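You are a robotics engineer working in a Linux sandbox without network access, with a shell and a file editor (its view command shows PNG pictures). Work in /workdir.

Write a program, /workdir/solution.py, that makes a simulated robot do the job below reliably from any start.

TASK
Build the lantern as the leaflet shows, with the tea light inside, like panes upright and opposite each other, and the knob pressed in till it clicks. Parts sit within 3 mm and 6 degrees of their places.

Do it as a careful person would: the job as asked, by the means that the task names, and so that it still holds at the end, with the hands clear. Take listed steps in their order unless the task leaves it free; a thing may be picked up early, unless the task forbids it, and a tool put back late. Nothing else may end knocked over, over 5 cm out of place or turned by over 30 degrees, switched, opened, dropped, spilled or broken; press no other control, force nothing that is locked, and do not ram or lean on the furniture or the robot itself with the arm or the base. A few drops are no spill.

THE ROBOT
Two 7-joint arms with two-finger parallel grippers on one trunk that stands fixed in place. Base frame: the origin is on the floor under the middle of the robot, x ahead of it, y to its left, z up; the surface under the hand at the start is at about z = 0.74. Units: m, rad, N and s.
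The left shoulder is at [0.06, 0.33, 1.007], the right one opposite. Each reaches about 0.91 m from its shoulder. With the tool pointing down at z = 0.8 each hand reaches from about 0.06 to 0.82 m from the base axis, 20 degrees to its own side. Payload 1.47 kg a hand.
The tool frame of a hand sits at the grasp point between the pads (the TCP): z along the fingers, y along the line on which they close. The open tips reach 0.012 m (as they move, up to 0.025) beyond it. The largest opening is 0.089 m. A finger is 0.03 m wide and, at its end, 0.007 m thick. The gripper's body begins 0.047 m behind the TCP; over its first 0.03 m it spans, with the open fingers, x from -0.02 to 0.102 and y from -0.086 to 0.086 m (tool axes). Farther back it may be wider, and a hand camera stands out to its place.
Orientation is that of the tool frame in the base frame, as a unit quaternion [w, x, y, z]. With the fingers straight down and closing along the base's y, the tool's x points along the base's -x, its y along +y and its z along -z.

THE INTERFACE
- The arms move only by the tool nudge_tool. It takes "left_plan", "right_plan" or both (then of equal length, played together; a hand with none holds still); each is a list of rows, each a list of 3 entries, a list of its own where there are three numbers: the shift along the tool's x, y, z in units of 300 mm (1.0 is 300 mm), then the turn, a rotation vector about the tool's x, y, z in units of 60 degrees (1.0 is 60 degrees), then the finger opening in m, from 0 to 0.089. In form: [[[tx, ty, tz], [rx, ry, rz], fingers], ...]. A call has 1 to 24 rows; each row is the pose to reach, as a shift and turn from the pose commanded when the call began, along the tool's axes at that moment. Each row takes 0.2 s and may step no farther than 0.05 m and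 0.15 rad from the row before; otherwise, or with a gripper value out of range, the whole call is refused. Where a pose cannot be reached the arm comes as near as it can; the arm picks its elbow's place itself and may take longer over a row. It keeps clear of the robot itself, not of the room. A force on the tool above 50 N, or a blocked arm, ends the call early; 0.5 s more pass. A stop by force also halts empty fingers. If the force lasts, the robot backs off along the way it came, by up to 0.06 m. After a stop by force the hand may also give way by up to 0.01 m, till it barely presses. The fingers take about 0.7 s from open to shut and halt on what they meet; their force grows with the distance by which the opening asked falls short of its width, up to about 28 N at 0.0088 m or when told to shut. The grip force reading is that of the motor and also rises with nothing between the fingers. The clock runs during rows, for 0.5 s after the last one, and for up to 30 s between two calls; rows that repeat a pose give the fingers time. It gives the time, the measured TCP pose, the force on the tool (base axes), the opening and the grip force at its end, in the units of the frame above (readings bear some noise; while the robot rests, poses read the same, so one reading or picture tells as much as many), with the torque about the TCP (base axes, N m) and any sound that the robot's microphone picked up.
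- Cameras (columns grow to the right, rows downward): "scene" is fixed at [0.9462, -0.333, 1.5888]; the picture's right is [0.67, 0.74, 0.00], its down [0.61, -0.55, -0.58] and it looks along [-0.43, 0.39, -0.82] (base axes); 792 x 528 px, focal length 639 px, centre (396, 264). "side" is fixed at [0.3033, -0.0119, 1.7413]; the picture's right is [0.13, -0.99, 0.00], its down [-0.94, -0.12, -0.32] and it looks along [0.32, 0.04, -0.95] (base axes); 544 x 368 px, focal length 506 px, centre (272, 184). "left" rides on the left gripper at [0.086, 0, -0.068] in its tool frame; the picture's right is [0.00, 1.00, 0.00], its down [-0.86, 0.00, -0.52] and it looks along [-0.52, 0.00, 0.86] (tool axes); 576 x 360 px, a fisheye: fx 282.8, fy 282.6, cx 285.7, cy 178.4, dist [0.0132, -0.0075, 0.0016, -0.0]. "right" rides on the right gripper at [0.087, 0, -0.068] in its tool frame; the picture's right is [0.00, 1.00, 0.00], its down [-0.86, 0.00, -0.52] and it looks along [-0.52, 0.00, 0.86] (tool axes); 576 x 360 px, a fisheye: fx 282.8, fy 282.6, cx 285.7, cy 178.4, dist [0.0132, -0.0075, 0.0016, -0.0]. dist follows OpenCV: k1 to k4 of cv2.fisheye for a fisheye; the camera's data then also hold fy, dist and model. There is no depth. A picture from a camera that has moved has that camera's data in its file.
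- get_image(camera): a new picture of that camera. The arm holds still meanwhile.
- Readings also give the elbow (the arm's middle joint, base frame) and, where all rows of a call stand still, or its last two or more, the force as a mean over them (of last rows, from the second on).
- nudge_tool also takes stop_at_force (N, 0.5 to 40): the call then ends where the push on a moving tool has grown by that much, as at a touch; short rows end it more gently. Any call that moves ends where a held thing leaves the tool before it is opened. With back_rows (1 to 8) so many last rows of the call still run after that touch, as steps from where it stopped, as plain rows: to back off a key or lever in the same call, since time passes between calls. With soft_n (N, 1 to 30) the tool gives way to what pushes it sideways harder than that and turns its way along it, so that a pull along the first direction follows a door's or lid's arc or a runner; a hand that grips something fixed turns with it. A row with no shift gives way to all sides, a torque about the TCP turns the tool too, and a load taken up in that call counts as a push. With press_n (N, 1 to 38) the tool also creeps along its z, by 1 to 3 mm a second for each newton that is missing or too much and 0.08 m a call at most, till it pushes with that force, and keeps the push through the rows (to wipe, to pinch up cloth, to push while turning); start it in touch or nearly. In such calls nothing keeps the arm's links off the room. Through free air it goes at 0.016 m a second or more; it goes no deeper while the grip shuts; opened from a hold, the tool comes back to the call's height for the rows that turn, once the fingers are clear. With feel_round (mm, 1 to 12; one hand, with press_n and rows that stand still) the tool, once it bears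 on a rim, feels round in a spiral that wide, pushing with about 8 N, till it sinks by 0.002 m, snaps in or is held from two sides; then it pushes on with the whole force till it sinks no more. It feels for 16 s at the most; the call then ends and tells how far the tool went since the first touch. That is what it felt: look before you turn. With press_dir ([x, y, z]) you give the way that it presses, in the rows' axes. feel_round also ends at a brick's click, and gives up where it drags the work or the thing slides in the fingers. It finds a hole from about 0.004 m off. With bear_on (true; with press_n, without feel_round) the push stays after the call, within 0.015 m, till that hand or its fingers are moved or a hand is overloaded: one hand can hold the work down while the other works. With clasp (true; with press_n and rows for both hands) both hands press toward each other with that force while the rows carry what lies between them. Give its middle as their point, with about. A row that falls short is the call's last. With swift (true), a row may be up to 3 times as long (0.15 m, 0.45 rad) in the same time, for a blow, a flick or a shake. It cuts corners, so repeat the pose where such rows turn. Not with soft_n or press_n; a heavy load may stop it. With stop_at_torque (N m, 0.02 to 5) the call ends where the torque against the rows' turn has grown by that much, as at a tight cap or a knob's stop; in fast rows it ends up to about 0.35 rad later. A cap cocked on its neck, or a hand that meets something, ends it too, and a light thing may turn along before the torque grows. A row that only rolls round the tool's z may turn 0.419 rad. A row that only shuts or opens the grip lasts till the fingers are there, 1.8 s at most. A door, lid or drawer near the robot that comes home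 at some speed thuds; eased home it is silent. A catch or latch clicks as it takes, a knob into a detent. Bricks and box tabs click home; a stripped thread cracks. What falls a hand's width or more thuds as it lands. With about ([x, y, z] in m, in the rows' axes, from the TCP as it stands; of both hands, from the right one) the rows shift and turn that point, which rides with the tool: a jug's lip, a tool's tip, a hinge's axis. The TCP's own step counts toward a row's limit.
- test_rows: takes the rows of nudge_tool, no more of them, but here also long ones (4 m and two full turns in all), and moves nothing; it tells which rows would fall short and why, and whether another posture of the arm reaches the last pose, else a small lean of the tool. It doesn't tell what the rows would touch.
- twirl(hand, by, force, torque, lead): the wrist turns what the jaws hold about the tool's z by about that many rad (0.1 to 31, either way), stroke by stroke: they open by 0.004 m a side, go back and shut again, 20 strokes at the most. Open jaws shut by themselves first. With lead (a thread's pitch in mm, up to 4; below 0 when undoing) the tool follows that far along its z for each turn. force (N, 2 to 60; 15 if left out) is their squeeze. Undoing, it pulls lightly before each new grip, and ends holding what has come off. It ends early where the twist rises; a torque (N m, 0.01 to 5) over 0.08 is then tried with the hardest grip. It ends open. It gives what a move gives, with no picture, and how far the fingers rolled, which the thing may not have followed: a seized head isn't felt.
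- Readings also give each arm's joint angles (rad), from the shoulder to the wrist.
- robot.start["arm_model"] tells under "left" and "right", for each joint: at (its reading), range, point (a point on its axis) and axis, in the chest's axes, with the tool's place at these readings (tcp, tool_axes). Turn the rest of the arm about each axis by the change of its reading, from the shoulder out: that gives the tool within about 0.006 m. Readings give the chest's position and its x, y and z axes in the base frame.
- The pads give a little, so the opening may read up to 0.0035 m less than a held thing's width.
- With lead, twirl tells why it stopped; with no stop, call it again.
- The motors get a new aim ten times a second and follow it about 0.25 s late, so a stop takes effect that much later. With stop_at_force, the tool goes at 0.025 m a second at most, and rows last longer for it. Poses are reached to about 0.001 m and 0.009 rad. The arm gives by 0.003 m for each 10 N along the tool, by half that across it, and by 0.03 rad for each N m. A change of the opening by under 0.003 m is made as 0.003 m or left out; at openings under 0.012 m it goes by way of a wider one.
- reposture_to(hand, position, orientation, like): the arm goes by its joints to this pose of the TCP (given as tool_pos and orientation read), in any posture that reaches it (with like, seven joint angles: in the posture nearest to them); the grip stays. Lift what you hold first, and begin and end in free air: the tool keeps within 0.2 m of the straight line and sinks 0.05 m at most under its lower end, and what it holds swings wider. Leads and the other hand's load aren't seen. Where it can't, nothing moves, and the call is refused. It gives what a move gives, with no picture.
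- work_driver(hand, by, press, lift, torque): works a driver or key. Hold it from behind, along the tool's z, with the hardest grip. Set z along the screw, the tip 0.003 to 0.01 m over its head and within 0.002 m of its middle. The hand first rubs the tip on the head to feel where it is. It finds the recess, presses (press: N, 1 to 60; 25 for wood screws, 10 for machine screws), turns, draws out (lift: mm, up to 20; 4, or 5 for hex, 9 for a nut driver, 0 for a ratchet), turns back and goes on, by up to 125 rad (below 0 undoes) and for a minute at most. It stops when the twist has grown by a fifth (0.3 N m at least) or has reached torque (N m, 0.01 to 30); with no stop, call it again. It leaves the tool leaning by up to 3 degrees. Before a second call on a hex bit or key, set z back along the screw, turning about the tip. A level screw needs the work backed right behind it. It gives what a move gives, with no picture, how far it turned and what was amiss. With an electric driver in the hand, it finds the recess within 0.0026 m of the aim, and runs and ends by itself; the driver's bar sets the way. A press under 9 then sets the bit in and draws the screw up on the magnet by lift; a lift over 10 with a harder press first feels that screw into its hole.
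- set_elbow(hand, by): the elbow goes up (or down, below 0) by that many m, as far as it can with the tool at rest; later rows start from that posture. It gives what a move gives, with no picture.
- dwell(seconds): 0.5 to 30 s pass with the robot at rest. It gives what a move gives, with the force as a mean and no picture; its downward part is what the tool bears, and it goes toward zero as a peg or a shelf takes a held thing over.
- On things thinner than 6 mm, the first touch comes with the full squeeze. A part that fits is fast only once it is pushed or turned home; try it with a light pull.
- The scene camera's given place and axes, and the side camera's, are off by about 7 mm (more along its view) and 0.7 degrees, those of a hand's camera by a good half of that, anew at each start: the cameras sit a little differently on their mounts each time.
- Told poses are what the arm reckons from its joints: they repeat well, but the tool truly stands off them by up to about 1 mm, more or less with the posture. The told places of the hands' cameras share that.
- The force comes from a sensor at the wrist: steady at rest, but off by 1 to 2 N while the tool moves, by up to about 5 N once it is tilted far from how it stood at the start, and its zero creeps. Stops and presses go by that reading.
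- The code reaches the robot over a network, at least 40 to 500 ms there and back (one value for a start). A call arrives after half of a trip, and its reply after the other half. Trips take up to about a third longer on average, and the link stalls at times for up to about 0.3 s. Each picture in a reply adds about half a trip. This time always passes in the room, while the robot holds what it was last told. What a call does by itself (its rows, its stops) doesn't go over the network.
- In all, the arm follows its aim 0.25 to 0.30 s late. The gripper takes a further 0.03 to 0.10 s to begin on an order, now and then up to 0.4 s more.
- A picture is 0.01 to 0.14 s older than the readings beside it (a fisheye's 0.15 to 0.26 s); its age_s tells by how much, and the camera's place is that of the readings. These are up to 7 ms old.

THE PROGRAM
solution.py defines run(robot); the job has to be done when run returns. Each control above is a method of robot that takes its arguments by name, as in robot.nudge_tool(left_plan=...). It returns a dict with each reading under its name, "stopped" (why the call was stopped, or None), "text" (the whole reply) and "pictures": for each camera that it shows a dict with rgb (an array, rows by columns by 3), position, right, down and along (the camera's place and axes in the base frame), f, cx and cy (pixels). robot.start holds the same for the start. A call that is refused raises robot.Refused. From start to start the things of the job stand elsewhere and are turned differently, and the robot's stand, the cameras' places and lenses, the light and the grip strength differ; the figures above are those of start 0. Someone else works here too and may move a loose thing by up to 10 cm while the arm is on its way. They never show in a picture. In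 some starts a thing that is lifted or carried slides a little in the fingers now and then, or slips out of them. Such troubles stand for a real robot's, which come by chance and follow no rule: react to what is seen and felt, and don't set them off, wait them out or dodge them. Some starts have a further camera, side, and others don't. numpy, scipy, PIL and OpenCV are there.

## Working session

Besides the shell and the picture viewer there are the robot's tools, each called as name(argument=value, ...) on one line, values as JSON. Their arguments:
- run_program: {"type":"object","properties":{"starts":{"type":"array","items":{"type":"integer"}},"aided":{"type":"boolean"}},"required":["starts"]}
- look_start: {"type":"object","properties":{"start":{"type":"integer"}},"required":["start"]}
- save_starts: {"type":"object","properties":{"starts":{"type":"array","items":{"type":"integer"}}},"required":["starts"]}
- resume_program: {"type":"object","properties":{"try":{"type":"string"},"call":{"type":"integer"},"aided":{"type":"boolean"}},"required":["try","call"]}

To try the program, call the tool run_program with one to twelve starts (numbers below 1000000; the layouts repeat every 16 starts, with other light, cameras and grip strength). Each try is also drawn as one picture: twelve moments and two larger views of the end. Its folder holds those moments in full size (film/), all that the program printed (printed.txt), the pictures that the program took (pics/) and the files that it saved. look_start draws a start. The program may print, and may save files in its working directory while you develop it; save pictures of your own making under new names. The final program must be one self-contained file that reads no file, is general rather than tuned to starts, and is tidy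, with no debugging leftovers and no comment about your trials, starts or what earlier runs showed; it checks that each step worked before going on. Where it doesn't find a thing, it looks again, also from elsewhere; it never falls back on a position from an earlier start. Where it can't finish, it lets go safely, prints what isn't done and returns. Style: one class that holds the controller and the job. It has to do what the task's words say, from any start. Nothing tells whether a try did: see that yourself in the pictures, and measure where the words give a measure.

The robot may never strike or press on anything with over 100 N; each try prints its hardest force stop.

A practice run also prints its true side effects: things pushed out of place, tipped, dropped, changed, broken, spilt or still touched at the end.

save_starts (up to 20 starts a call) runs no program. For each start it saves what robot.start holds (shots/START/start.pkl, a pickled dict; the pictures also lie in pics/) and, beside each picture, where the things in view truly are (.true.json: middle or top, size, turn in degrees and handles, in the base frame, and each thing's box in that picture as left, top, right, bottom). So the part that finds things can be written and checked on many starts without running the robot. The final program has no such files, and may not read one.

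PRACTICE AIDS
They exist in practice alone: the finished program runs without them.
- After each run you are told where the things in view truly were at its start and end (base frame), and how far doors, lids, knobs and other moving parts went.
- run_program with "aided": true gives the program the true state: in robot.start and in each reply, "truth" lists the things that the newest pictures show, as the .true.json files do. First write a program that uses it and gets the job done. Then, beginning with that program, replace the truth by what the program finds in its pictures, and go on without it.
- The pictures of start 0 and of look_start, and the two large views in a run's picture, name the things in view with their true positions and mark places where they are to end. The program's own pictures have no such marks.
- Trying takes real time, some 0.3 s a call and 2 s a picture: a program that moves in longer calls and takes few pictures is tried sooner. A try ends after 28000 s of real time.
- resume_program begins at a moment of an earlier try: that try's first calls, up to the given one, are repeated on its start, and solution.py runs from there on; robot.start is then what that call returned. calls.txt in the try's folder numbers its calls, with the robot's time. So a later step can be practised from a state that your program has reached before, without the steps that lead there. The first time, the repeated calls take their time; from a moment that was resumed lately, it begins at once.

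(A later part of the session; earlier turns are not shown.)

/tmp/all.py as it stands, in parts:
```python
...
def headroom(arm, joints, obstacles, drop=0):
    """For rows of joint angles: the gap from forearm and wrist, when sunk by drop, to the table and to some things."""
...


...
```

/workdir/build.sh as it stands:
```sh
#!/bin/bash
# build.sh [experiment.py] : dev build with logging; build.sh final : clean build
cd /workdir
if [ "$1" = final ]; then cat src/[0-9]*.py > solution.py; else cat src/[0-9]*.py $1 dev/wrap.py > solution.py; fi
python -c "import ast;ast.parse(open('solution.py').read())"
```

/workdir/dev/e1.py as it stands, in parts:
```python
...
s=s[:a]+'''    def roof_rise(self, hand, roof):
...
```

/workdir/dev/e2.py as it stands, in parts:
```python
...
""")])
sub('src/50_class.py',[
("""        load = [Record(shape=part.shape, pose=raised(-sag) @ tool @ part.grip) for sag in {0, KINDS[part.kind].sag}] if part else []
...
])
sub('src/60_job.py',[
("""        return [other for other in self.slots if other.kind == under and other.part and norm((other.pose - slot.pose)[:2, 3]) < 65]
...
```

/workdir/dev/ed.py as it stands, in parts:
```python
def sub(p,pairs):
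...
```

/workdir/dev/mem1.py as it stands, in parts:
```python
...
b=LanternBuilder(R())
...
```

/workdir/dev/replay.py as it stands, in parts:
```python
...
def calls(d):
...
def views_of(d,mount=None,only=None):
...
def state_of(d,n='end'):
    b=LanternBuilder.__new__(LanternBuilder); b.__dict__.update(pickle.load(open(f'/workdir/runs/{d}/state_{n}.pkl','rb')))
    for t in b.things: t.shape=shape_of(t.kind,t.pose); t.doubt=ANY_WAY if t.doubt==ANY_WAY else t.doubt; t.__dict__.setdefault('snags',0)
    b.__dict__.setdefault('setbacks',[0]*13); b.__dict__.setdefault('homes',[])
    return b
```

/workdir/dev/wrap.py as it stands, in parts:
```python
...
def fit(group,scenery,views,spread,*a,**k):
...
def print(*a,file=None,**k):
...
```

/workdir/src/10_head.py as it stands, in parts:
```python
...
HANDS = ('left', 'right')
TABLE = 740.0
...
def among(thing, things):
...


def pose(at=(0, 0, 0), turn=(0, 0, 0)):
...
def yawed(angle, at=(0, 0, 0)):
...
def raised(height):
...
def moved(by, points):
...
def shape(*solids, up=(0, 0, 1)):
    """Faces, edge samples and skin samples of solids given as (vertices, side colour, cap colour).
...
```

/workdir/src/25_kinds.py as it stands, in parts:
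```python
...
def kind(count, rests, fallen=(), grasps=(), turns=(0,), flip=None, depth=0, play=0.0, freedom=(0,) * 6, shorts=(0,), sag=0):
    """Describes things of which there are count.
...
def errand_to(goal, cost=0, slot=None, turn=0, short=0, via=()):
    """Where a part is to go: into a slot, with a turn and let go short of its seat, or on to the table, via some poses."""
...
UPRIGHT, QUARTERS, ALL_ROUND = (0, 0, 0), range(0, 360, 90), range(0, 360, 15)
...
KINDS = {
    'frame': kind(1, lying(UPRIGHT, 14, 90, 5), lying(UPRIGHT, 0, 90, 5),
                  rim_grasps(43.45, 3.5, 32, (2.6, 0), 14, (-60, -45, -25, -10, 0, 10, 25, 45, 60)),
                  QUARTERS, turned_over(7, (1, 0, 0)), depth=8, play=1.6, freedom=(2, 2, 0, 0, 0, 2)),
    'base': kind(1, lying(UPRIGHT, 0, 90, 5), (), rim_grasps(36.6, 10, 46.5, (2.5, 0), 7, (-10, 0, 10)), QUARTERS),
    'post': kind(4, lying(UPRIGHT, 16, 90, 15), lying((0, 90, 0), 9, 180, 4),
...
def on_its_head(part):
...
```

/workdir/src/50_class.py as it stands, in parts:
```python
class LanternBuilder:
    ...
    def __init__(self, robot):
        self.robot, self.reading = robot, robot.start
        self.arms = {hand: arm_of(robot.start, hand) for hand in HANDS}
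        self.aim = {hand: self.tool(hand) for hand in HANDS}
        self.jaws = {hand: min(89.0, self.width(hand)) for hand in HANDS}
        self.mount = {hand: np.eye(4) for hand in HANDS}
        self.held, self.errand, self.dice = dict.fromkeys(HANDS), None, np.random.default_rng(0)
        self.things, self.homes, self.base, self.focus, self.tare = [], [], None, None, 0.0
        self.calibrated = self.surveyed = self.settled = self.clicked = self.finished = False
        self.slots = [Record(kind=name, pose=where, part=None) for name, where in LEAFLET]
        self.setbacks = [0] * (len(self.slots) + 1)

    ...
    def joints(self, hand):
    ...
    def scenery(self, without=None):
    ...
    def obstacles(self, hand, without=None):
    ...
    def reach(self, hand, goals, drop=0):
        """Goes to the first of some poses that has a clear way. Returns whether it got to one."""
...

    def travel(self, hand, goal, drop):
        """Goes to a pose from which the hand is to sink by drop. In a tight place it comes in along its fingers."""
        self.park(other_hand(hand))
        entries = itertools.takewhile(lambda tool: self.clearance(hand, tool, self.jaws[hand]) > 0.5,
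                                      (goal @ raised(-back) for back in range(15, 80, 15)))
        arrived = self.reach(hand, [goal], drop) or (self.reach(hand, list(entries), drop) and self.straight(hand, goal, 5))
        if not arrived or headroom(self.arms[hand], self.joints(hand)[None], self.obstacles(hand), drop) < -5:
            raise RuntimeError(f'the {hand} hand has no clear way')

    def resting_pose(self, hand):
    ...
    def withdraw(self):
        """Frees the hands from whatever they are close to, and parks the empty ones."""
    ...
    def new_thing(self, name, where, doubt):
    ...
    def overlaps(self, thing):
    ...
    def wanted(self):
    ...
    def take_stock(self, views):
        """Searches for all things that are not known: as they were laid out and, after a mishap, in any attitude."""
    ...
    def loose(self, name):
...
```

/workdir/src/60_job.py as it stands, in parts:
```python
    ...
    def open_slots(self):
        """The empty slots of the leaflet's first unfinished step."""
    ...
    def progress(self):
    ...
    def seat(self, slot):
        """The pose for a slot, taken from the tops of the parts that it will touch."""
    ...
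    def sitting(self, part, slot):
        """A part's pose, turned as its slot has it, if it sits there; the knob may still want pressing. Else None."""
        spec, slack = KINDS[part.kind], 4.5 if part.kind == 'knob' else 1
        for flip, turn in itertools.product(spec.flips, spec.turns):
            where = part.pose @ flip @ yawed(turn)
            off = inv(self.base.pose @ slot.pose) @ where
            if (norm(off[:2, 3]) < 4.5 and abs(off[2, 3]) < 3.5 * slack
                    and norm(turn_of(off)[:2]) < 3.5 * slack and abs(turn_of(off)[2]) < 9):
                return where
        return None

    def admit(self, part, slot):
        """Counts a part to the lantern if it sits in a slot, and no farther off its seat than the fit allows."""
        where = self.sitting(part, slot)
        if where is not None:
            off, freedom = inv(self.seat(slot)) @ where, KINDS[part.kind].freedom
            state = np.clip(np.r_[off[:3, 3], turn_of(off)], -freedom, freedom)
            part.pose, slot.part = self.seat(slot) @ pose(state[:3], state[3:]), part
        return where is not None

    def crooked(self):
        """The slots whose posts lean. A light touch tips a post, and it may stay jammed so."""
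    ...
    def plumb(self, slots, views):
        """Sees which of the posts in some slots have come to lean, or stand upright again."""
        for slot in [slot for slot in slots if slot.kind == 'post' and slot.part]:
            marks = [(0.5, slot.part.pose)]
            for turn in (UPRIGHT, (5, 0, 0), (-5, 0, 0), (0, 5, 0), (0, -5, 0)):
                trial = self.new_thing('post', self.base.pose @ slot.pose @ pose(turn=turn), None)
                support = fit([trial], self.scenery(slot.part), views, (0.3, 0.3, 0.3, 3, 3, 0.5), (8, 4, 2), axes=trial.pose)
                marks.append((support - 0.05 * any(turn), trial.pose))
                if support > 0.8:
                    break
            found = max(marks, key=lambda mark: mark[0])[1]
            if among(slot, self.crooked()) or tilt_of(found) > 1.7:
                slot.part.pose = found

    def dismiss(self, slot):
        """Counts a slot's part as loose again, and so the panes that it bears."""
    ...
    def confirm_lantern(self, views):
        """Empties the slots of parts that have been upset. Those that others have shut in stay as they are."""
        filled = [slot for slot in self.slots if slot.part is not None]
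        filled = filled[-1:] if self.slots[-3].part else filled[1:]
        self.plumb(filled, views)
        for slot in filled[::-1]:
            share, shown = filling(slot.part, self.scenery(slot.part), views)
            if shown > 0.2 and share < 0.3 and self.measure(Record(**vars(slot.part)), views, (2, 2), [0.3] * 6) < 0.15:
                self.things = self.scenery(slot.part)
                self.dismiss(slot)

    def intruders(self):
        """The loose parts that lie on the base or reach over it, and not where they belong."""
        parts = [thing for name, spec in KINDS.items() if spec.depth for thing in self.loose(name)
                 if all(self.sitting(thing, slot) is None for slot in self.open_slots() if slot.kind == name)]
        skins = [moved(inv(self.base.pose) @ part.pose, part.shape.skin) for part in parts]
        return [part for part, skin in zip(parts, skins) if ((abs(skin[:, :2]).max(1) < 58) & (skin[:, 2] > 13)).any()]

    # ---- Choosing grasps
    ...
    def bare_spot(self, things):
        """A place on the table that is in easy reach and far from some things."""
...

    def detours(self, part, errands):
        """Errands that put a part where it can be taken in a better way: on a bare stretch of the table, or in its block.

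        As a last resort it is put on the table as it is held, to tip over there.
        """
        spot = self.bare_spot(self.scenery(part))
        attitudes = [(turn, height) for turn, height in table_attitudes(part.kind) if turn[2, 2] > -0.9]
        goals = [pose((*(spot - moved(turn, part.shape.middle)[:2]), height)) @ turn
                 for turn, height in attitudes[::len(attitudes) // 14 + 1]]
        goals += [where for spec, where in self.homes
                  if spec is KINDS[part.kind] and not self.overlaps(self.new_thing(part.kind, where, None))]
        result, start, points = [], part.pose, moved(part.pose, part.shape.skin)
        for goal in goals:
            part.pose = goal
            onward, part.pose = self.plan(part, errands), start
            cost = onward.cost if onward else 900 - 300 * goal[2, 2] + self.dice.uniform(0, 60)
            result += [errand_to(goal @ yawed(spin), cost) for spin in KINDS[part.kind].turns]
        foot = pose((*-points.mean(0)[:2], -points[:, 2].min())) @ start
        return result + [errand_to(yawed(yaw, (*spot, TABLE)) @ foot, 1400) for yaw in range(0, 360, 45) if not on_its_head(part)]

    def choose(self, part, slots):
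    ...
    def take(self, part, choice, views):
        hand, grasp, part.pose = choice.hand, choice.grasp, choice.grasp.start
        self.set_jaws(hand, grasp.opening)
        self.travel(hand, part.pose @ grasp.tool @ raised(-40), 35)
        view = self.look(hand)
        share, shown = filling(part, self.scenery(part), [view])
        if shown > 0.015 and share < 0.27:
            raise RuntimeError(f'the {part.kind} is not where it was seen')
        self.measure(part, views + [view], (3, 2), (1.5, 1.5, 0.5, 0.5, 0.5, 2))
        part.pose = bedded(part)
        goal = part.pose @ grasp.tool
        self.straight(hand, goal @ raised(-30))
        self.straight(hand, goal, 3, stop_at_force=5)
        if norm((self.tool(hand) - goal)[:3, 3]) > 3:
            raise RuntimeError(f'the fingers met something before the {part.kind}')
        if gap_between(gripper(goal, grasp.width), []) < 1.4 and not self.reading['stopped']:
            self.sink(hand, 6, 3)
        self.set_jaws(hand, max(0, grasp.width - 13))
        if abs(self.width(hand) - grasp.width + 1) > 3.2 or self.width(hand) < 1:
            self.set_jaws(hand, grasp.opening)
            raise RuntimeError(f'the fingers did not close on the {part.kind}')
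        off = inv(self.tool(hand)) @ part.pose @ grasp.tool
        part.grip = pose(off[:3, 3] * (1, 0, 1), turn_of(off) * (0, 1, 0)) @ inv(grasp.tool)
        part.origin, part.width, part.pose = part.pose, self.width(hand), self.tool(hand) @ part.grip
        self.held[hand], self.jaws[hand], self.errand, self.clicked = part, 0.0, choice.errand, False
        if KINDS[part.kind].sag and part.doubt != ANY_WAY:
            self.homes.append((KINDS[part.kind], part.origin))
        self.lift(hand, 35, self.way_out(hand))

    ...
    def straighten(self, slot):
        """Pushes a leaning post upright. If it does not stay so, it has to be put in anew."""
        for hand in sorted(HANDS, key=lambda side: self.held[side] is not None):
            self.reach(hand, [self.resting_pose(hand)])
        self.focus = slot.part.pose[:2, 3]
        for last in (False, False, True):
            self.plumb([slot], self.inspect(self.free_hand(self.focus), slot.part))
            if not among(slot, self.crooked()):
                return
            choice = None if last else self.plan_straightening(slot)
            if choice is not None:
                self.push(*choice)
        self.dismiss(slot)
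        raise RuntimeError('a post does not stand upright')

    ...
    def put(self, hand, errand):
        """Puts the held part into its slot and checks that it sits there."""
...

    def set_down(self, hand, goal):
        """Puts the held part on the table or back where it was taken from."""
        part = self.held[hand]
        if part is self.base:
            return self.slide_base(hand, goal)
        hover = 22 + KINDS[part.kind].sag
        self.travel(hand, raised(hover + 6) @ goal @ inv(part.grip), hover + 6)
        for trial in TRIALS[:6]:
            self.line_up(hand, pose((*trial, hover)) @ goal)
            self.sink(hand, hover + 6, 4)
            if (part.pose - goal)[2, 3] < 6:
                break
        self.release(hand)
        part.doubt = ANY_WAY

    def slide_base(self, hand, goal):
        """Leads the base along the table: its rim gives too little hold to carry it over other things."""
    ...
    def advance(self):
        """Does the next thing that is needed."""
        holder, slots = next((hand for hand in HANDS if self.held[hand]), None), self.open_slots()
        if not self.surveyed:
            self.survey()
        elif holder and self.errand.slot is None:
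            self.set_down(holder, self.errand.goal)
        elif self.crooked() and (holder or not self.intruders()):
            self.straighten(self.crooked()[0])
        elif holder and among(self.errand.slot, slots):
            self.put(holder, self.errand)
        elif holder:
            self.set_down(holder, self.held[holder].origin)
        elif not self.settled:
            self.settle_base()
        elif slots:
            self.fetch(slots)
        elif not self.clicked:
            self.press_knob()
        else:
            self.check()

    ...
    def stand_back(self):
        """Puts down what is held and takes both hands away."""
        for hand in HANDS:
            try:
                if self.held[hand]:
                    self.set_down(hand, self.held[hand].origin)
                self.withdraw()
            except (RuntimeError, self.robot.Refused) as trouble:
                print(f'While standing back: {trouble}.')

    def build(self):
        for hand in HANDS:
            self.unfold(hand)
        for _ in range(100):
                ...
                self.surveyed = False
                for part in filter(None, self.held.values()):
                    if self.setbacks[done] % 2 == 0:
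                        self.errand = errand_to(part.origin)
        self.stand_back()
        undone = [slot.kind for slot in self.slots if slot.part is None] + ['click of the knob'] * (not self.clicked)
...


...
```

```bash
cd /workdir/dev; python - <<'E'
from ed import sub
sub('src/60_job.py',[
("""            marks = [(0.5, slot.part.pose)]
            for turn in (UPRIGHT, (5, 0, 0), (-5, 0, 0), (0, 5, 0), (0, -5, 0)):
                trial = self.new_thing('post', self.base.pose @ slot.pose @ pose(turn=turn), None)
                support = fit([trial], self.scenery(slot.part), views, (0.3, 0.3, 0.3, 3, 3, 0.5), (8, 4, 2), axes=trial.pose)
                marks.append((support - 0.05 * any(turn), trial.pose))
                if support > 0.8:
                    break
""","""            marks, others = [(0.3, slot.part.pose)], self.scenery(slot.part)
            for turn in (None, UPRIGHT, (5, 0, 0), (-5, 0, 0), (0, 5, 0), (0, -5, 0)):
                trial = self.new_thing('post', self.base.pose @ slot.pose @ pose(turn=turn or UPRIGHT), None)
                lean, reaches, toll = (3, (8, 4, 2), 0.1) if turn else (0.3, (3, 2), 0)
                support = fit([trial], others, views, (0.3, 0.3, 0.3, lean, lean, 0.5), reaches, axes=trial.pose)
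                marks.append((support - toll, trial.pose))
                if support > 0.82:
                    break
"""),
("""        spec, slack = KINDS[part.kind], 4.5 if part.kind == 'knob' else 1
        for flip, turn in itertools.product(spec.flips, spec.turns):
""","""        spec, slack = KINDS[part.kind], 4.5 if part.kind == 'knob' else 1
        for flip, turn in itertools.product(spec.flips, () if part is self.wedged else spec.turns):
"""),
("""            part.pose, slot.part = self.seat(slot) @ pose(state[:3], state[3:]), part
""","""            part.pose, part.rank, slot.part = self.seat(slot) @ pose(state[:3], state[3:]), self.progress(), part
"""),
("""        \"\"\"Pushes a leaning post upright. If it does not stay so, it has to be put in anew.\"\"\"
        for hand in sorted(HANDS, key=lambda side: self.held[side] is not None):
            self.reach(hand, [self.resting_pose(hand)])
""","""        \"\"\"Pushes a leaning post upright. If it does not stay so, the latest pane has to come out again, or else the post.\"\"\"
"""),
("""        self.dismiss(slot)
        raise RuntimeError('a post does not stand upright')
""","""        panes = [other for other in self.slots if other.part and other.kind.endswith('pane')]
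        culprit = max(panes, key=lambda other: other.part.rank, default=slot)
        self.wedged = culprit.part
        self.dismiss(culprit)
        raise RuntimeError('a post does not stand upright')
"""),
("""        self.held[hand], self.jaws[hand], self.errand, self.clicked = part, 0.0, choice.errand, False
""","""        self.held[hand], self.jaws[hand], self.errand, self.clicked, self.wedged = part, 0.0, choice.errand, False, None
"""),
("""        elif self.crooked() and (holder or not self.intruders()):
            self.straighten(self.crooked()[0])
        elif holder and among(self.errand.slot, slots):
            self.put(holder, self.errand)
        elif holder:
            self.set_down(holder, self.held[holder].origin)
""","""        elif holder and among(self.errand.slot, slots) and not self.crooked():
            self.put(holder, self.errand)
        elif holder:
            self.set_down(holder)
        elif self.crooked() and not self.intruders():
            self.straighten(self.crooked()[0])
"""),
("""        parts = [thing for name, spec in KINDS.items() if spec.depth for thing in self.loose(name)
                 if all(self.sitting(thing, slot) is None for slot in self.open_slots() if slot.kind == name)]
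        skins = [moved(inv(self.base.pose) @ part.pose, part.shape.skin) for part in parts]
        return [part for part, skin in zip(parts, skins) if ((abs(skin[:, :2]).max(1) < 58) & (skin[:, 2] > 13)).any()]
""","""        return [thing for name, spec in KINDS.items() if spec.depth for thing in self.loose(name)
                if self.over_base(thing, thing.pose)
                and all(self.sitting(thing, slot) is None for slot in self.open_slots() if slot.kind == name)]

    def over_base(self, part, where):
        skin = moved(inv(self.base.pose) @ where, part.shape.skin)
        return ((abs(skin[:, :2]).max(1) < 58) & (skin[:, 2] > 13)).any()
"""),
("""    def detours(self, part, errands):
""","""    def free_homes(self, part):
        \"\"\"The empty places in the blocks that parts of this kind were taken from.\"\"\"
        return [where for spec, where in self.homes
                if spec is KINDS[part.kind] and not self.overlaps(self.new_thing(part.kind, where, None))]

    def stood_at(self, part, spot):
        \"\"\"Poses that put a part on a spot of the table in its present attitude.\"\"\"
        points = moved(part.pose, part.shape.skin)
        foot = pose((*-points.mean(0)[:2], -points[:, 2].min())) @ part.pose
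        return [yawed(yaw, (*spot, TABLE)) @ foot for yaw in range(0, 360, 45)]

    def detours(self, part, errands):
"""),
("""        goals += [where for spec, where in self.homes
                  if spec is KINDS[part.kind] and not self.overlaps(self.new_thing(part.kind, where, None))]
        result, start, points = [], part.pose, moved(part.pose, part.shape.skin)
        for goal in goals:
""","""        result, start = [], part.pose
        for goal in goals + self.free_homes(part):
"""),
("""        foot = pose((*-points.mean(0)[:2], -points[:, 2].min())) @ start
        return result + [errand_to(yawed(yaw, (*spot, TABLE)) @ foot, 1400) for yaw in range(0, 360, 45) if not on_its_head(part)]
""","""        return result + [errand_to(goal, 1400) for goal in self.stood_at(part, spot) if not on_its_head(part)]
"""),
("""    def set_down(self, hand, goal):
        \"\"\"Puts the held part on the table or back where it was taken from.\"\"\"
        part = self.held[hand]
        if part is self.base:
            return self.slide_base(hand, goal)
        hover = 22 + KINDS[part.kind].sag
        self.travel(hand, raised(hover + 6) @ goal @ inv(part.grip), hover + 6)
""","""    def set_down(self, hand, *goals):
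        \"\"\"Puts the held part at a goal, or else back where it was taken from, into its block or on the bare table.\"\"\"
        part = self.held[hand]
        if part is self.base:
            return self.slide_base(hand, [*goals, part.origin][0])
        goals = [*goals, *[part.origin] * (not self.over_base(part, part.origin)),
                 *[where @ yawed(turn) for where in self.free_homes(part) for turn in KINDS[part.kind].turns],
                 *self.stood_at(part, self.bare_spot(self.scenery(part)))]
        hover = 22 + KINDS[part.kind].sag
        goal = next((goal for goal in goals if self.approach(hand, raised(hover + 6) @ goal @ inv(part.grip), hover + 6)), None)
        if goal is None:
            raise RuntimeError(f'there is no place to put the {part.kind} down')
"""),
("""                    self.set_down(hand, self.held[hand].origin)
                self.withdraw()""","""                    self.set_down(hand)
                self.withdraw()"""),
("""                for part in filter(None, self.held.values()):
                    if self.setbacks[done] % 2 == 0:
                        self.errand = errand_to(part.origin)
""","""                if self.setbacks[done] % 2 == 0:
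                    self.errand = None
"""),
("""        elif holder and self.errand.slot is None:
            self.set_down(holder, self.errand.goal)
        elif holder and among(""","""        elif holder and self.errand and self.errand.slot is None:
            self.set_down(holder, self.errand.goal)
        elif holder and self.errand and among("""),
])
sub('src/50_class.py',[
("""    def travel(self, hand, goal, drop):
        \"\"\"Goes to a pose from which the hand is to sink by drop. In a tight place it comes in along its fingers.\"\"\"
""","""    def approach(self, hand, goal, drop):
        \"\"\"Goes to a pose from which the hand is to sink by drop, if it can. In a tight place it comes in along its fingers.\"\"\"
"""),
("""        if not arrived or headroom(self.arms[hand], self.joints(hand)[None], self.obstacles(hand), drop) < -5:
            raise""","""        return arrived and headroom(self.arms[hand], self.joints(hand)[None], self.obstacles(hand), drop) >= -5

    def travel(self, hand, goal, drop):
        if not self.approach(hand, goal, drop):
            raise"""),
("""        self.held, self.errand, self.dice = dict.fromkeys(HANDS), None, np.random.default_rng(0)
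""","""        self.held, self.errand, self.wedged, self.dice = dict.fromkeys(HANDS), None, None, np.random.default_rng(0)
"""),
])
sub('dev/wrap.py',[("b.__dict__.setdefault('homes',[])","b.__dict__.setdefault('homes',[]); b.__dict__.setdefault('wedged',None); [s.part.__dict__.setdefault('rank',k) for k,s in enumerate(b.slots) if s.part]")])
sub('dev/replay.py',[("b.__dict__.setdefault('homes',[])","b.__dict__.setdefault('homes',[]); b.__dict__.setdefault('wedged',None)")])
E
cd ..; grep -n "UPRIGHT =\|UPRIGHT," src/10_head.py src/25_kinds.py | head -3; grep -n -A8 "^def errand_to" src/*.py; grep -n -A14 "def overlaps" src/50_class.py | head -6; cat dev/exp_multi.py; grep -n "= state" runs/034_start112/log.txt | tr '\n' ' '; grep -n "= state" runs/034_start111/log.txt | head -12| tr '\n' ' '; grep -n "^class Record" -A6 src/10_head.py; grep -n "Record" src/10_head.py | head -3
```

```text
src/25_kinds.py:50:UPRIGHT, QUARTERS, ALL_ROUND = (0, 0, 0), range(0, 360, 90), range(0, 360, 15)
src/25_kinds.py:51:PANE = kind(2, lying(UPRIGHT, 5, 180, 4), lying((90, 0, 0), 1.5, 360, 4),
src/25_kinds.py:58:    'frame': kind(1, lying(UPRIGHT, 14, 90, 5), lying(UPRIGHT, 0, 90, 5),
src/25_kinds.py:29:def errand_to(goal, cost=0, slot=None, turn=0, short=0, via=()):
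src/25_kinds.py-30-    """Where a part is to go: into a slot, with a turn and let go short of its seat, or on to the table, via some poses."""
src/25_kinds.py-31-    return Record(goal=goal, cost=cost, slot=slot, turn=turn, short=short, via=via)
src/25_kinds.py-32-
src/25_kinds.py-33-
src/25_kinds.py-34-def turned_over(height, axis):
src/25_kinds.py-35-    return raised(height) @ pose(turn=180 * unit(np.array(axis, float)))
src/25_kinds.py-36-
src/25_kinds.py-37-
280:    def overlaps(self, thing):
281-        points = moved(thing.pose, thing.shape.skin[:200])
282-        return any((distance(other.shape, moved(inv(other.pose), points))
283-                    < (3 if KINDS[other.kind] is KINDS[thing.kind] else -1)).mean() > 0.25 for other in self.things)
284-
285-    def hunches(self, name):

def run(robot):
    import pickle
    def tt(c): return abs(pickle.load(open(f'/workdir/runs/{c[0]}/state_{c[1]}.pkl','rb'))['reading']['t']-robot.start['t'])
    RES=min(CASES,key=tt); print('case',RES)
    b=_resumed(robot,RES[0],RES[1]); globals()['CASE']=RES
    for _ in range(100):
        done=b.progress()
        if done>=RES[2] or b.finished or b.setbacks[done]>6: break
        try: b.advance()
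        except (RuntimeError,robot.Refused) as trouble:
            print(f'Setback: {trouble}.'); b.setbacks[done]+=1; b.surveyed=False
            for part in filter(None,b.held.values()):
                if b.setbacks[done]%2==0: b.errand=errand_to(part.origin)
    b.stand_back()
_rr=LanternBuilder.roof_rise
def _rr2(self,hand,roof):
    r=_rr(self,hand,roof); print('roof rise',round(r,1)); return r
LanternBuilder.roof_rise=_rr2
134:= state 45 185:= state 66 238:= state 93 296:= state 124 408:= state 160 468:= state 191 599:= state 243 701:= state 274 843:= state 316 1421:= state 480 1453:= state 489 169:= state 65 225:= state 91 308:= state 120 394:= state 150 477:= state 177 560:= state 203 649:= state 238 737:= state 273 864:= state 307 984:= state 341 1332:= state 447 1629:= state 531 9:from types import SimpleNamespace as Record
115:    result = Record(faces=np.array([np.resize(f, (most, 4)) for f in faces]), edges=np.array(edges),
```

```bash
cd /workdir; python - <<'E'
s=open('dev/exp_multi.py').read()
s=s.replace("""            for part in filter(None,b.held.values()):
                if b.setbacks[done]%2==0: b.errand=errand_to(part.origin)
""","""            if b.setbacks[done]%2==0: b.errand=None
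""")
open('dev/exp_multi.py','w').write(s)
E
./build.sh && python -c "import solution" ; rm -f log.txt fits.pkl; awk 'length>130{print FILENAME": "FNR}' src/*.py; cd dev; timeout 300 python mem1.py 034_start110 2>&1 | tail -3; timeout 250 python restock.py 034_start111 frame 369 371 373 375 377 2>&1 | tail -3
```

```text
carve [] base 96 MB peak +52 MB 4.0s rss 297 
propose ['base'] base 120 MB peak +43 MB 0.3s rss 297 20000
[] rss 298.74
    d='/workdir/runs/'+sys.argv[1]; kind=sys.argv[2]; N=list(map(int,sys.argv[3:])); b=state_of(sys.argv[1]); V=views_of(d,b.mount,only=N)[1]; vs=[V[n] for n in N]
                                                                                                                                                   ~^^^
KeyError: 375
```

```bash
cd /workdir/dev; cat > mem2.py <<'E'
from replay import *
import resource
d='/workdir/runs/034_start111'; b=state_of('034_start111',447); C=calls(d); N=[n for n in range(365,447) if C[n][0]=='get_image'][-24:]; del C
import gc; V=views_of(d,b.mount,only=N)[1]; gc.collect()
import tracemalloc; tracemalloc.start(); t=time.time()
b.things=[t for t in b.things if t.kind not in('knob',)]
b.take_stock([V[n] for n in N]); print(len(N),b.wanted(),time.time()-t,tracemalloc.get_traced_memory()[1]/1e6)
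E
timeout 500 python mem2.py
```

```text
24 ['frame'] 63.70656061172485 155.579397
```

run_program(starts=[112,111,120,109,110,113,114,115,116,117], aided=true)

```text
start 112: the program ran to its end; ended at 1204 s after 463 calls; force stops 0; side effects: none; picture: runs/035_start112/film.png
truly, at the start (base frame, m): lantern base middle [0.594, 0.035, 0.747], turned 102.0 degrees; grooved post middle [0.716, 0.367, 0.808], turned 87.0 degrees; grooved post middle [0.714, 0.315, 0.808], turned 177.0 degrees; grooved post middle [0.711, 0.263, 0.808], turned 87.0 degrees; grooved post middle [0.709, 0.211, 0.808], turned 177.0 degrees; battery tea light middle [0.479, 0.021, 0.76], turned -19.0 degrees; red star pane middle [0.639, -0.095, 0.797], turned 17.0 degrees; green tree pane middle [0.67, -0.191, 0.797], turned 17.0 degrees; red star pane middle [0.654, -0.143, 0.797], turned 17.0 degrees; green tree pane middle [0.685, -0.238, 0.797], turned 17.0 degrees; top frame middle [0.503, 0.368, 0.757], turned -52.0 degrees; lantern roof middle [0.436, -0.101, 0.76], turned 102.0 degrees; brass knob middle [0.751, 0.442, 0.747], turned 65.0 degrees; pane block middle [0.662, -0.166, 0.751], turned -73.0 degrees; frame rest middle [0.503, 0.368, 0.747], turned -52.0 degrees; post block middle [0.711, 0.263, 0.748], turned -93.0 degrees
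truly, at the end (base frame, m): lantern base middle [0.595, 0.035, 0.747], turned 102.0 degrees; grooved post middle [0.562, -0.015, 0.806], turned 14.0 degrees; grooved post middle [0.545, 0.068, 0.806], turned -78.0 degrees; grooved post middle [0.645, 0.003, 0.806], turned 102.0 degrees; grooved post middle [0.627, 0.085, 0.806], turned -168.0 degrees; battery tea light middle [0.595, 0.035, 0.765], turned 8.0 degrees; red star pane middle [0.604, -0.006, 0.806], turned 12.0 degrees; green tree pane middle [0.553, 0.027, 0.806], turned 102.0 degrees; red star pane middle [0.586, 0.076, 0.806], turned 12.0 degrees; green tree pane middle [0.636, 0.044, 0.806], turned 102.0 degrees; top frame middle [0.595, 0.035, 0.862], turned -78.0 degrees; lantern roof middle [0.596, 0.034, 0.88], turned 102.0 degrees; brass knob middle [0.596, 0.035, 0.909], turned -48.0 degrees; frame rest middle [0.503, 0.368, 0.747], turned -52.0 degrees
The lantern is built.
real 1275 cpu 155

start 111: the program ran to its end; ended at 1012 s after 463 calls; force stops 0; side effects: none; picture: runs/035_start111/film.png
truly, at the start (base frame, m): lantern base middle [0.549, 0.171, 0.747], turned 88.0 degrees; grooved post middle [0.749, 0.432, 0.808], turned 86.0 degrees; grooved post middle [0.745, 0.381, 0.808], turned 176.0 degrees; grooved post middle [0.742, 0.329, 0.808], turned 86.0 degrees; grooved post middle [0.738, 0.277, 0.808], turned 176.0 degrees; battery tea light middle [0.526, -0.091, 0.76], turned 161.0 degrees; red star pane middle [0.706, 0.054, 0.797], turned -4.0 degrees; green tree pane middle [0.699, -0.046, 0.797], turned -4.0 degrees; red star pane middle [0.702, 0.004, 0.797], turned -4.0 degrees; green tree pane middle [0.695, -0.096, 0.797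], turned -4.0 degrees; top frame middle [0.534, 0.356, 0.757], turned -93.0 degrees; lantern roof middle [0.66, -0.215, 0.76], turned 20.0 degrees; brass knob middle [0.639, 0.346, 0.747], turned 125.0 degrees; pane block middle [0.701, -0.019, 0.751], turned -94.0 degrees; frame rest middle [0.534, 0.356, 0.747], turned -93.0 degrees
truly, at the end (base frame, m): lantern base middle [0.479, 0.096, 0.747], turned 87.0 degrees; grooved post middle [0.435, 0.057, 0.806], turned -3.0 degrees; grooved post middle [0.439, 0.14, 0.806], turned -92.0 degrees; grooved post middle [0.519, 0.052, 0.806], turned 86.0 degrees; grooved post middle [0.523, 0.137, 0.806], turned 178.0 degrees; red star pane middle [0.477, 0.055, 0.806], turned -3.0 degrees; green tree pane middle [0.438, 0.098, 0.806], turned 87.0 degrees; red star pane middle [0.482, 0.138, 0.806], turned -3.0 degrees; green tree pane middle [0.522, 0.094, 0.806], turned 87.0 degrees; top frame middle [0.479, 0.097, 0.862], turned -93.0 degrees; lantern roof middle [0.48, 0.096, 0.88], turned 87.0 degrees; brass knob middle [0.48, 0.096, 0.909], turned 11.0 degrees; frame rest middle [0.534, 0.356, 0.747], turned -93.0 degrees
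The lantern is built.
real 1132 cpu 128

start 120: the program ran to its end; ended at 1034 s after 481 calls; force stops 1, the hardest at 50 N; side effects: none; picture: runs/035_start120/film.png
truly, at the start (base frame, m): lantern base middle [0.562, 0.026, 0.747], turned 98.0 degrees; grooved post middle [0.625, 0.353, 0.808], turned 121.0 degrees; grooved post middle [0.652, 0.308, 0.808], turned -149.0 degrees; grooved post middle [0.678, 0.263, 0.808], turned 121.0 degrees; grooved post middle [0.705, 0.218, 0.808], turned -149.0 degrees; battery tea light middle [0.46, -0.102, 0.76], turned 7.0 degrees; red star pane middle [0.654, -0.166, 0.797], turned -8.0 degrees; green tree pane middle [0.641, -0.265, 0.797], turned -8.0 degrees; red star pane middle [0.647, -0.216, 0.797], turned -8.0 degrees; green tree pane middle [0.634, -0.315, 0.797], turned -8.0 degrees; top frame middle [0.495, 0.298, 0.757], turned -84.0 degrees; lantern roof middle [0.484, -0.259, 0.76], turned 139.0 degrees; brass knob middle [0.695, 0.115, 0.747], turned -172.0 degrees; frame rest middle [0.495, 0.298, 0.747], turned -84.0 degrees; post block middle [0.678, 0.263, 0.748], turned -59.0 degrees
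truly, at the end (base frame, m): lantern base middle [0.563, 0.027, 0.747], turned 98.0 degrees; grooved post middle [0.528, -0.021, 0.806], turned 8.0 degrees; grooved post middle [0.516, 0.062, 0.806], turned -82.0 degrees; grooved post middle [0.611, -0.009, 0.806], turned 98.0 degrees; grooved post middle [0.599, 0.074, 0.806], turned -171.0 degrees; battery tea light middle [0.564, 0.027, 0.765], turned 16.0 degrees; red star pane middle [0.569, -0.015, 0.806], turned 8.0 degrees; green tree pane middle [0.522, 0.021, 0.806], turned 98.0 degrees; red star pane middle [0.557, 0.068, 0.806], turned 8.0 degrees; green tree pane middle [0.605, 0.032, 0.806], turned 98.0 degrees; top frame middle [0.564, 0.027, 0.862], turned -82.0 degrees; lantern roof middle [0.563, 0.028, 0.88], turned -172.0 degrees; brass knob middle [0.563, 0.028, 0.909], turned -127.0 degrees; frame rest middle [0.495, 0.298, 0.747], turned -84.0 degrees
The lantern is built.
real 1231 cpu 138

start 109: the program ran to its end; ended at 926 s after 439 calls; force stops 0; side effects: none; picture: runs/035_start109/film.png
truly, at the start (base frame, m): lantern base middle [0.522, 0.043, 0.747], turned -131.0 degrees; grooved post middle [0.673, 0.32, 0.808], turned 89.0 degrees; grooved post middle [0.672, 0.268, 0.808], turned 179.0 degrees; grooved post middle [0.671, 0.216, 0.808], turned 89.0 degrees; grooved post middle [0.67, 0.164, 0.808], turned 179.0 degrees; battery tea light middle [0.408, -0.125, 0.76], turned -2.0 degrees; red star pane middle [0.637, -0.263, 0.797], turned 11.0 degrees; green tree pane middle [0.655, -0.361, 0.797], turned 11.0 degrees; red star pane middle [0.646, -0.312, 0.797], turned 11.0 degrees; green tree pane middle [0.665, -0.41, 0.797],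 turned 11.0 degrees; top frame middle [0.464, 0.25, 0.757], turned -112.0 degrees; lantern roof middle [0.552, -0.107, 0.76], turned 152.0 degrees; brass knob middle [0.577, 0.354, 0.747], turned -168.0 degrees; pane block middle [0.65, -0.335, 0.751], turned -79.0 degrees; frame rest middle [0.464, 0.25, 0.747], turned -112.0 degrees
truly, at the end (base frame, m): lantern base middle [0.522, 0.042, 0.747], turned -131.0 degrees; grooved post middle [0.463, 0.038, 0.806], turned -40.0 degrees; grooved post middle [0.518, 0.102, 0.806], turned -130.0 degrees; grooved post middle [0.527, -0.017, 0.806], turned 51.0 degrees; grooved post middle [0.582, 0.047, 0.807], turned 138.0 degrees; battery tea light middle [0.523, 0.043, 0.765], turned 6.0 degrees; red star pane middle [0.554, 0.015, 0.806], turned 49.0 degrees; green tree pane middle [0.55, 0.074, 0.806], turned 139.0 degrees; red star pane middle [0.49, 0.07, 0.806], turned 49.0 degrees; green tree pane middle [0.495, 0.011, 0.806], turned 139.0 degrees; top frame middle [0.523, 0.043, 0.863], turned -131.0 degrees; lantern roof middle [0.522, 0.043, 0.88], turned 139.0 degrees; brass knob middle [0.522, 0.043, 0.909], turned -114.0 degrees; frame rest middle [0.464, 0.25, 0.747], turned -112.0 degrees
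The lantern is built.
real 1040 cpu 128

start 110: the program ran to its end; ended at 1369 s after 517 calls; force stops 0; side effects: none; picture: runs/035_start110/film.png
truly, at the start (base frame, m): lantern base middle [0.678, 0.006, 0.747], turned -32.0 degrees; grooved post middle [0.633, 0.339, 0.808], turned 88.0 degrees; grooved post middle [0.631, 0.287, 0.808], turned 178.0 degrees; grooved post middle [0.628, 0.235, 0.808], turned 88.0 degrees; grooved post middle [0.626, 0.183, 0.808], turned 178.0 degrees; battery tea light middle [0.534, 0.109, 0.76], turned -34.0 degrees; red star pane middle [0.702, -0.223, 0.797], turned 2.0 degrees; green tree pane middle [0.706, -0.323, 0.797], turned 2.0 degrees; red star pane middle [0.704, -0.273, 0.797], turned 2.0 degrees; green tree pane middle [0.708, -0.373, 0.797], turned 2.0 degrees; top frame middle [0.482, 0.258, 0.757], turned -54.0 degrees; lantern roof middle [0.548, -0.236, 0.76], turned -56.0 degrees; brass knob middle [0.721, 0.278, 0.747], turned 81.0 degrees
truly, at the end (base frame, m): lantern base middle [0.528, -0.037, 0.747], turned -32.0 degrees; grooved post middle [0.47, -0.051, 0.807], turned -31.0 degrees; grooved post middle [0.515, 0.021, 0.806], turned -122.0 degrees; grooved post middle [0.541, -0.095, 0.806], turned 58.0 degrees; grooved post middle [0.586, -0.024, 0.806], turned 148.0 degrees; battery tea light middle [0.528, -0.037, 0.765], turned -50.0 degrees; red star pane middle [0.564, -0.059, 0.806], turned 58.0 degrees; green tree pane middle [0.506, -0.073, 0.806], turned -32.0 degrees; red star pane middle [0.493, -0.015, 0.806], turned 58.0 degrees; green tree pane middle [0.55, -0.002, 0.806], turned -32.0 degrees; top frame middle [0.528, -0.038,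 0.863], turned -33.0 degrees; lantern roof middle [0.528, -0.037, 0.88], turned -32.0 degrees; brass knob middle [0.528, -0.037, 0.909], turned 73.0 degrees; frame rest middle [0.482, 0.258, 0.747], turned -54.0 degrees
Setback: the fingers did not close on the post.
Setback: the frame slipped out of the fingers.
The lantern is built.
real 1384 cpu 145

start 113: the program ran to its end; ended at 1291 s after 510 calls; force stops 0; side effects: none; picture: runs/035_start113/film.png
truly, at the start (base frame, m): lantern base middle [0.512, 0.087, 0.747], turned -13.0 degrees; grooved post middle [0.678, 0.413, 0.808], turned 85.0 degrees; grooved post middle [0.674, 0.361, 0.808], turned 175.0 degrees; grooved post middle [0.669, 0.309, 0.808], turned 85.0 degrees; grooved post middle [0.665, 0.257, 0.808], turned 175.0 degrees; battery tea light middle [0.446, 0.269, 0.76], turned 112.0 degrees; red star pane middle [0.707, 0.071, 0.797], turned 1.0 degrees; green tree pane middle [0.709, -0.029, 0.797], turned 1.0 degrees; red star pane middle [0.708, 0.021, 0.797], turned 1.0 degrees; green tree pane middle [0.71, -0.079, 0.797], turned 1.0 degrees; top frame middle [0.47, 0.463, 0.757], turned -86.0 degrees; lantern roof middle [0.619, -0.177, 0.76], turned -176.0 degrees; brass knob middle [0.605, 0.238, 0.747], turned -53.0 degrees; frame rest middle [0.47, 0.463, 0.747], turned -86.0 degrees; post block middle [0.67, 0.309, 0.748], turned -95.0 degrees; pane block middle [0.709, -0.002, 0.751], turned -89.0 degrees
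truly, at the end (base frame, m): lantern base middle [0.513, 0.087, 0.747], turned -14.0 degrees; grooved post middle [0.462, 0.056, 0.807], turned -14.0 degrees; grooved post middle [0.482, 0.138, 0.807], turned -104.0 degrees; grooved post middle [0.544, 0.036, 0.807], turned 77.0 degrees; grooved post middle [0.563, 0.118, 0.807], turned 165.0 degrees; battery tea light middle [0.512, 0.087, 0.765], turned 80.0 degrees; red star pane middle [0.472, 0.097, 0.806], turned 76.0 degrees; green tree pane middle [0.503, 0.046, 0.806], turned -14.0 degrees; red star pane middle [0.554, 0.077, 0.806], turned 77.0 degrees; green tree pane middle [0.522, 0.128, 0.806], turned -13.0 degrees; top frame middle [0.513, 0.087, 0.863], turned -104.0 degrees; lantern roof middle [0.513, 0.087, 0.88], turned 167.0 degrees; brass knob middle [0.513, 0.087, 0.909], turned -125.0 degrees; frame rest middle [0.47, 0.463, 0.747], turned -86.0 degrees
Setback: the red pane is not where it was seen.
The lantern is built.
real 1382 cpu 154

start 114: the program ran to its end; ended at 1077 s after 467 calls; force stops 0; side effects: none; picture: runs/035_start114/film.png
truly, at the start (base frame, m): lantern base middle [0.623, 0.004, 0.747], turned 92.0 degrees; grooved post middle [0.667, 0.377, 0.808], turned 76.0 degrees; grooved post middle [0.654, 0.327, 0.808], turned 166.0 degrees; grooved post middle [0.641, 0.277, 0.808], turned 76.0 degrees; grooved post middle [0.629, 0.226, 0.808], turned 166.0 degrees; battery tea light middle [0.472, 0.459, 0.76], turned -10.0 degrees; red star pane middle [0.555, -0.145, 0.797], turned 22.0 degrees; green tree pane middle [0.592, -0.238, 0.797], turned 22.0 degrees; red star pane middle [0.574, -0.191, 0.797], turned 22.0 degrees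; green tree pane middle [0.61, -0.284, 0.797], turned 22.0 degrees; top frame middle [0.446, 0.289, 0.757], turned -96.0 degrees; lantern roof middle [0.422, -0.139, 0.76], turned -7.0 degrees; brass knob middle [0.546, 0.21, 0.747], turned -161.0 degrees; pane block middle [0.582, -0.213, 0.751], turned -68.0 degrees
truly, at the end (base frame, m): lantern base middle [0.623, 0.005, 0.747], turned 91.0 degrees; grooved post middle [0.666, -0.036, 0.806], turned 90.0 degrees; grooved post middle [0.58, 0.046, 0.806], turned -88.0 degrees; grooved post middle [0.582, -0.038, 0.806], turned 0.0 degrees; grooved post middle [0.664, 0.048, 0.806], turned -178.0 degrees; battery tea light middle [0.623, 0.006, 0.765], turned -13.0 degrees; red star pane middle [0.624, -0.037, 0.806], turned 2.0 degrees; green tree pane middle [0.581, 0.004, 0.806], turned 92.0 degrees; red star pane middle [0.622, 0.047, 0.806], turned 1.0 degrees; green tree pane middle [0.665, 0.007, 0.806], turned 91.0 degrees; top frame middle [0.623, 0.005, 0.862], turned -88.0 degrees; lantern roof middle [0.623, 0.005, 0.88], turned 2.0 degrees; brass knob middle [0.623, 0.005, 0.909], turned -148.0 degrees; frame rest middle [0.446, 0.289, 0.747], turned -96.0 degrees
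The lantern is built.
real 1197 cpu 134

start 115: the program ran to its end; ended at 1254 s after 490 calls; force stops 0; side effects: none; picture: runs/035_start115/film.png
truly, at the start (base frame, m): lantern base middle [0.479, -0.047, 0.747], turned -71.0 degrees; grooved post middle [0.629, 0.498, 0.808], turned 120.0 degrees; grooved post middle [0.655, 0.453, 0.808], turned -150.0 degrees; grooved post middle [0.681, 0.408, 0.808], turned 120.0 degrees; grooved post middle [0.707, 0.363, 0.808], turned -150.0 degrees; battery tea light middle [0.588, 0.169, 0.76], turned -65.0 degrees; red star pane middle [0.702, 0.006, 0.797], turned -22.0 degrees; green tree pane middle [0.664, -0.086, 0.797], turned -22.0 degrees; red star pane middle [0.683, -0.04, 0.797], turned -22.0 degrees; green tree pane middle [0.645, -0.132, 0.797], turned -22.0 degrees; top frame middle [0.461, 0.453, 0.757], turned -111.0 degrees; lantern roof middle [0.46, 0.137, 0.76], turned 45.0 degrees; brass knob middle [0.53, 0.283, 0.747], turned 160.0 degrees; frame rest middle [0.461, 0.453, 0.747], turned -111.0 degrees; post block middle [0.681, 0.408, 0.748], turned -60.0 degrees; pane block middle [0.674, -0.062, 0.751], turned -112.0 degrees
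truly, at the end (base frame, m): lantern base middle [0.48, -0.047, 0.747], turned -71.0 degrees; grooved post middle [0.427, -0.02, 0.806], turned -71.0 degrees; grooved post middle [0.453, -0.1, 0.806], turned 21.0 degrees; grooved post middle [0.533, -0.073, 0.806], turned 108.0 degrees; grooved post middle [0.506, 0.006, 0.806], turned -161.0 degrees; battery tea light middle [0.48, -0.047, 0.765], turned -67.0 degrees; red star pane middle [0.493, -0.087, 0.806], turned 19.0 degrees; green tree pane middle [0.44, -0.06, 0.806], turned -72.0 degrees; red star pane middle [0.467, -0.007, 0.806], turned 18.0 degrees; green tree pane middle [0.52, -0.033, 0.806], turned -72.0 degrees; top frame middle [0.48, -0.047, 0.862], turned -72.0 degrees; lantern roof middle [0.481, -0.046, 0.88], turned 18.0 degrees; brass knob middle [0.481, -0.046, 0.909], turned 63.0 degrees; frame rest middle [0.461, 0.453, 0.747], turned -111.0 degrees
Setback: the frame slipped out of the fingers.
The lantern is built.
real 1285 cpu 139

start 116: the program ran to its end; ended at 994 s after 445 calls; force stops 0; side effects: none; picture: runs/035_start116/film.png
truly, at the start (base frame, m): lantern base middle [0.477, 0.169, 0.747], turned 49.0 degrees; grooved post middle [0.636, 0.551, 0.808], turned 83.0 degrees; grooved post middle [0.63, 0.5, 0.808], turned 173.0 degrees; grooved post middle [0.624, 0.448, 0.808], turned 83.0 degrees; grooved post middle [0.618, 0.396, 0.808], turned 173.0 degrees; battery tea light middle [0.709, 0.179, 0.76], turned -53.0 degrees; red star pane middle [0.64, 0.015, 0.797], turned -21.0 degrees; green tree pane middle [0.604, -0.079, 0.797], turned -21.0 degrees; red star pane middle [0.622, -0.032, 0.797], turned -21.0 degrees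; green tree pane middle [0.586, -0.125, 0.797], turned -21.0 degrees; top frame middle [0.492, 0.455, 0.757], turned -94.0 degrees; lantern roof middle [0.466, -0.077, 0.76], turned 63.0 degrees; brass knob middle [0.747, 0.256, 0.747], turned 119.0 degrees; pane block middle [0.613, -0.054, 0.751], turned -111.0 degrees; frame rest middle [0.492, 0.455, 0.747], turned -94.0 degrees
truly, at the end (base frame, m): lantern base middle [0.477, 0.17, 0.747], turned 48.0 degrees; grooved post middle [0.418, 0.167, 0.806], turned -38.0 degrees; grooved post middle [0.474, 0.23, 0.806], turned -131.0 degrees; grooved post middle [0.48, 0.111, 0.806], turned 48.0 degrees; grooved post middle [0.537, 0.174, 0.806], turned 138.0 degrees; battery tea light middle [0.477, 0.171, 0.765], turned -4.0 degrees; red star pane middle [0.509, 0.142, 0.806], turned 48.0 degrees; green tree pane middle [0.449, 0.139, 0.806], turned -42.0 degrees; red star pane middle [0.445, 0.199, 0.806], turned 48.0 degrees; green tree pane middle [0.505, 0.202, 0.806], turned -42.0 degrees; top frame middle [0.478, 0.17, 0.862], turned -131.0 degrees; lantern roof middle [0.478, 0.171, 0.88], turned 49.0 degrees; brass knob middle [0.478, 0.171, 0.909], turned 64.0 degrees; frame rest middle [0.492, 0.455, 0.747], turned -94.0 degrees; post block middle [0.624, 0.448, 0.748], turned -97.0 degrees
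The lantern is built.
real 1150 cpu 143

start 117: the program ran to its end; ended at 1199 s after 487 calls; force stops 0; side effects: none; picture: runs/035_start117/film.png
truly, at the start (base frame, m): lantern base middle [0.52, 0.033, 0.747], turned -7.0 degrees; grooved post middle [0.759, 0.376, 0.808], turned 81.0 degrees; grooved post middle [0.75, 0.325, 0.808], turned 171.0 degrees; grooved post middle [0.742, 0.274, 0.808], turned 81.0 degrees; grooved post middle [0.734, 0.223, 0.808], turned 171.0 degrees; battery tea light middle [0.475, 0.181, 0.76], turned -84.0 degrees; red star pane middle [0.605, -0.161, 0.797], turned -6.0 degrees; green tree pane middle [0.595, -0.26, 0.797], turned -6.0 degrees; red star pane middle [0.6, -0.211, 0.797], turned -6.0 degrees; green tree pane middle [0.59, -0.31, 0.797], turned -6.0 degrees; top frame middle [0.593, 0.239, 0.757], turned -89.0 degrees; lantern roof middle [0.681, -0.023, 0.76], turned -178.0 degrees; brass knob middle [0.658, 0.064, 0.747], turned -128.0 degrees; frame rest middle [0.593, 0.239, 0.747], turned -89.0 degrees; post block middle [0.742, 0.274, 0.748], turned -99.0 degrees
truly, at the end (base frame, m): lantern base middle [0.515, 0.033, 0.747], turned -7.0 degrees; grooved post middle [0.468, -0.004, 0.807], turned -8.0 degrees; grooved post middle [0.478, 0.08, 0.806], turned -96.0 degrees; grooved post middle [0.551, -0.014, 0.807], turned 83.0 degrees; grooved post middle [0.562, 0.069, 0.806], turned 173.0 degrees; battery tea light middle [0.515, 0.032, 0.765], turned -113.0 degrees; red star pane middle [0.473, 0.038, 0.806], turned 83.0 degrees; green tree pane middle [0.51, -0.009, 0.806], turned -7.0 degrees; red star pane middle [0.556, 0.028, 0.806], turned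 83.0 degrees; green tree pane middle [0.52, 0.075, 0.806], turned -7.0 degrees; top frame middle [0.515, 0.033, 0.863], turned -98.0 degrees; lantern roof middle [0.515, 0.034, 0.88], turned 172.0 degrees; brass knob middle [0.515, 0.034, 0.909], turned -136.0 degrees
The lantern is built.
real 1314 cpu 146
```

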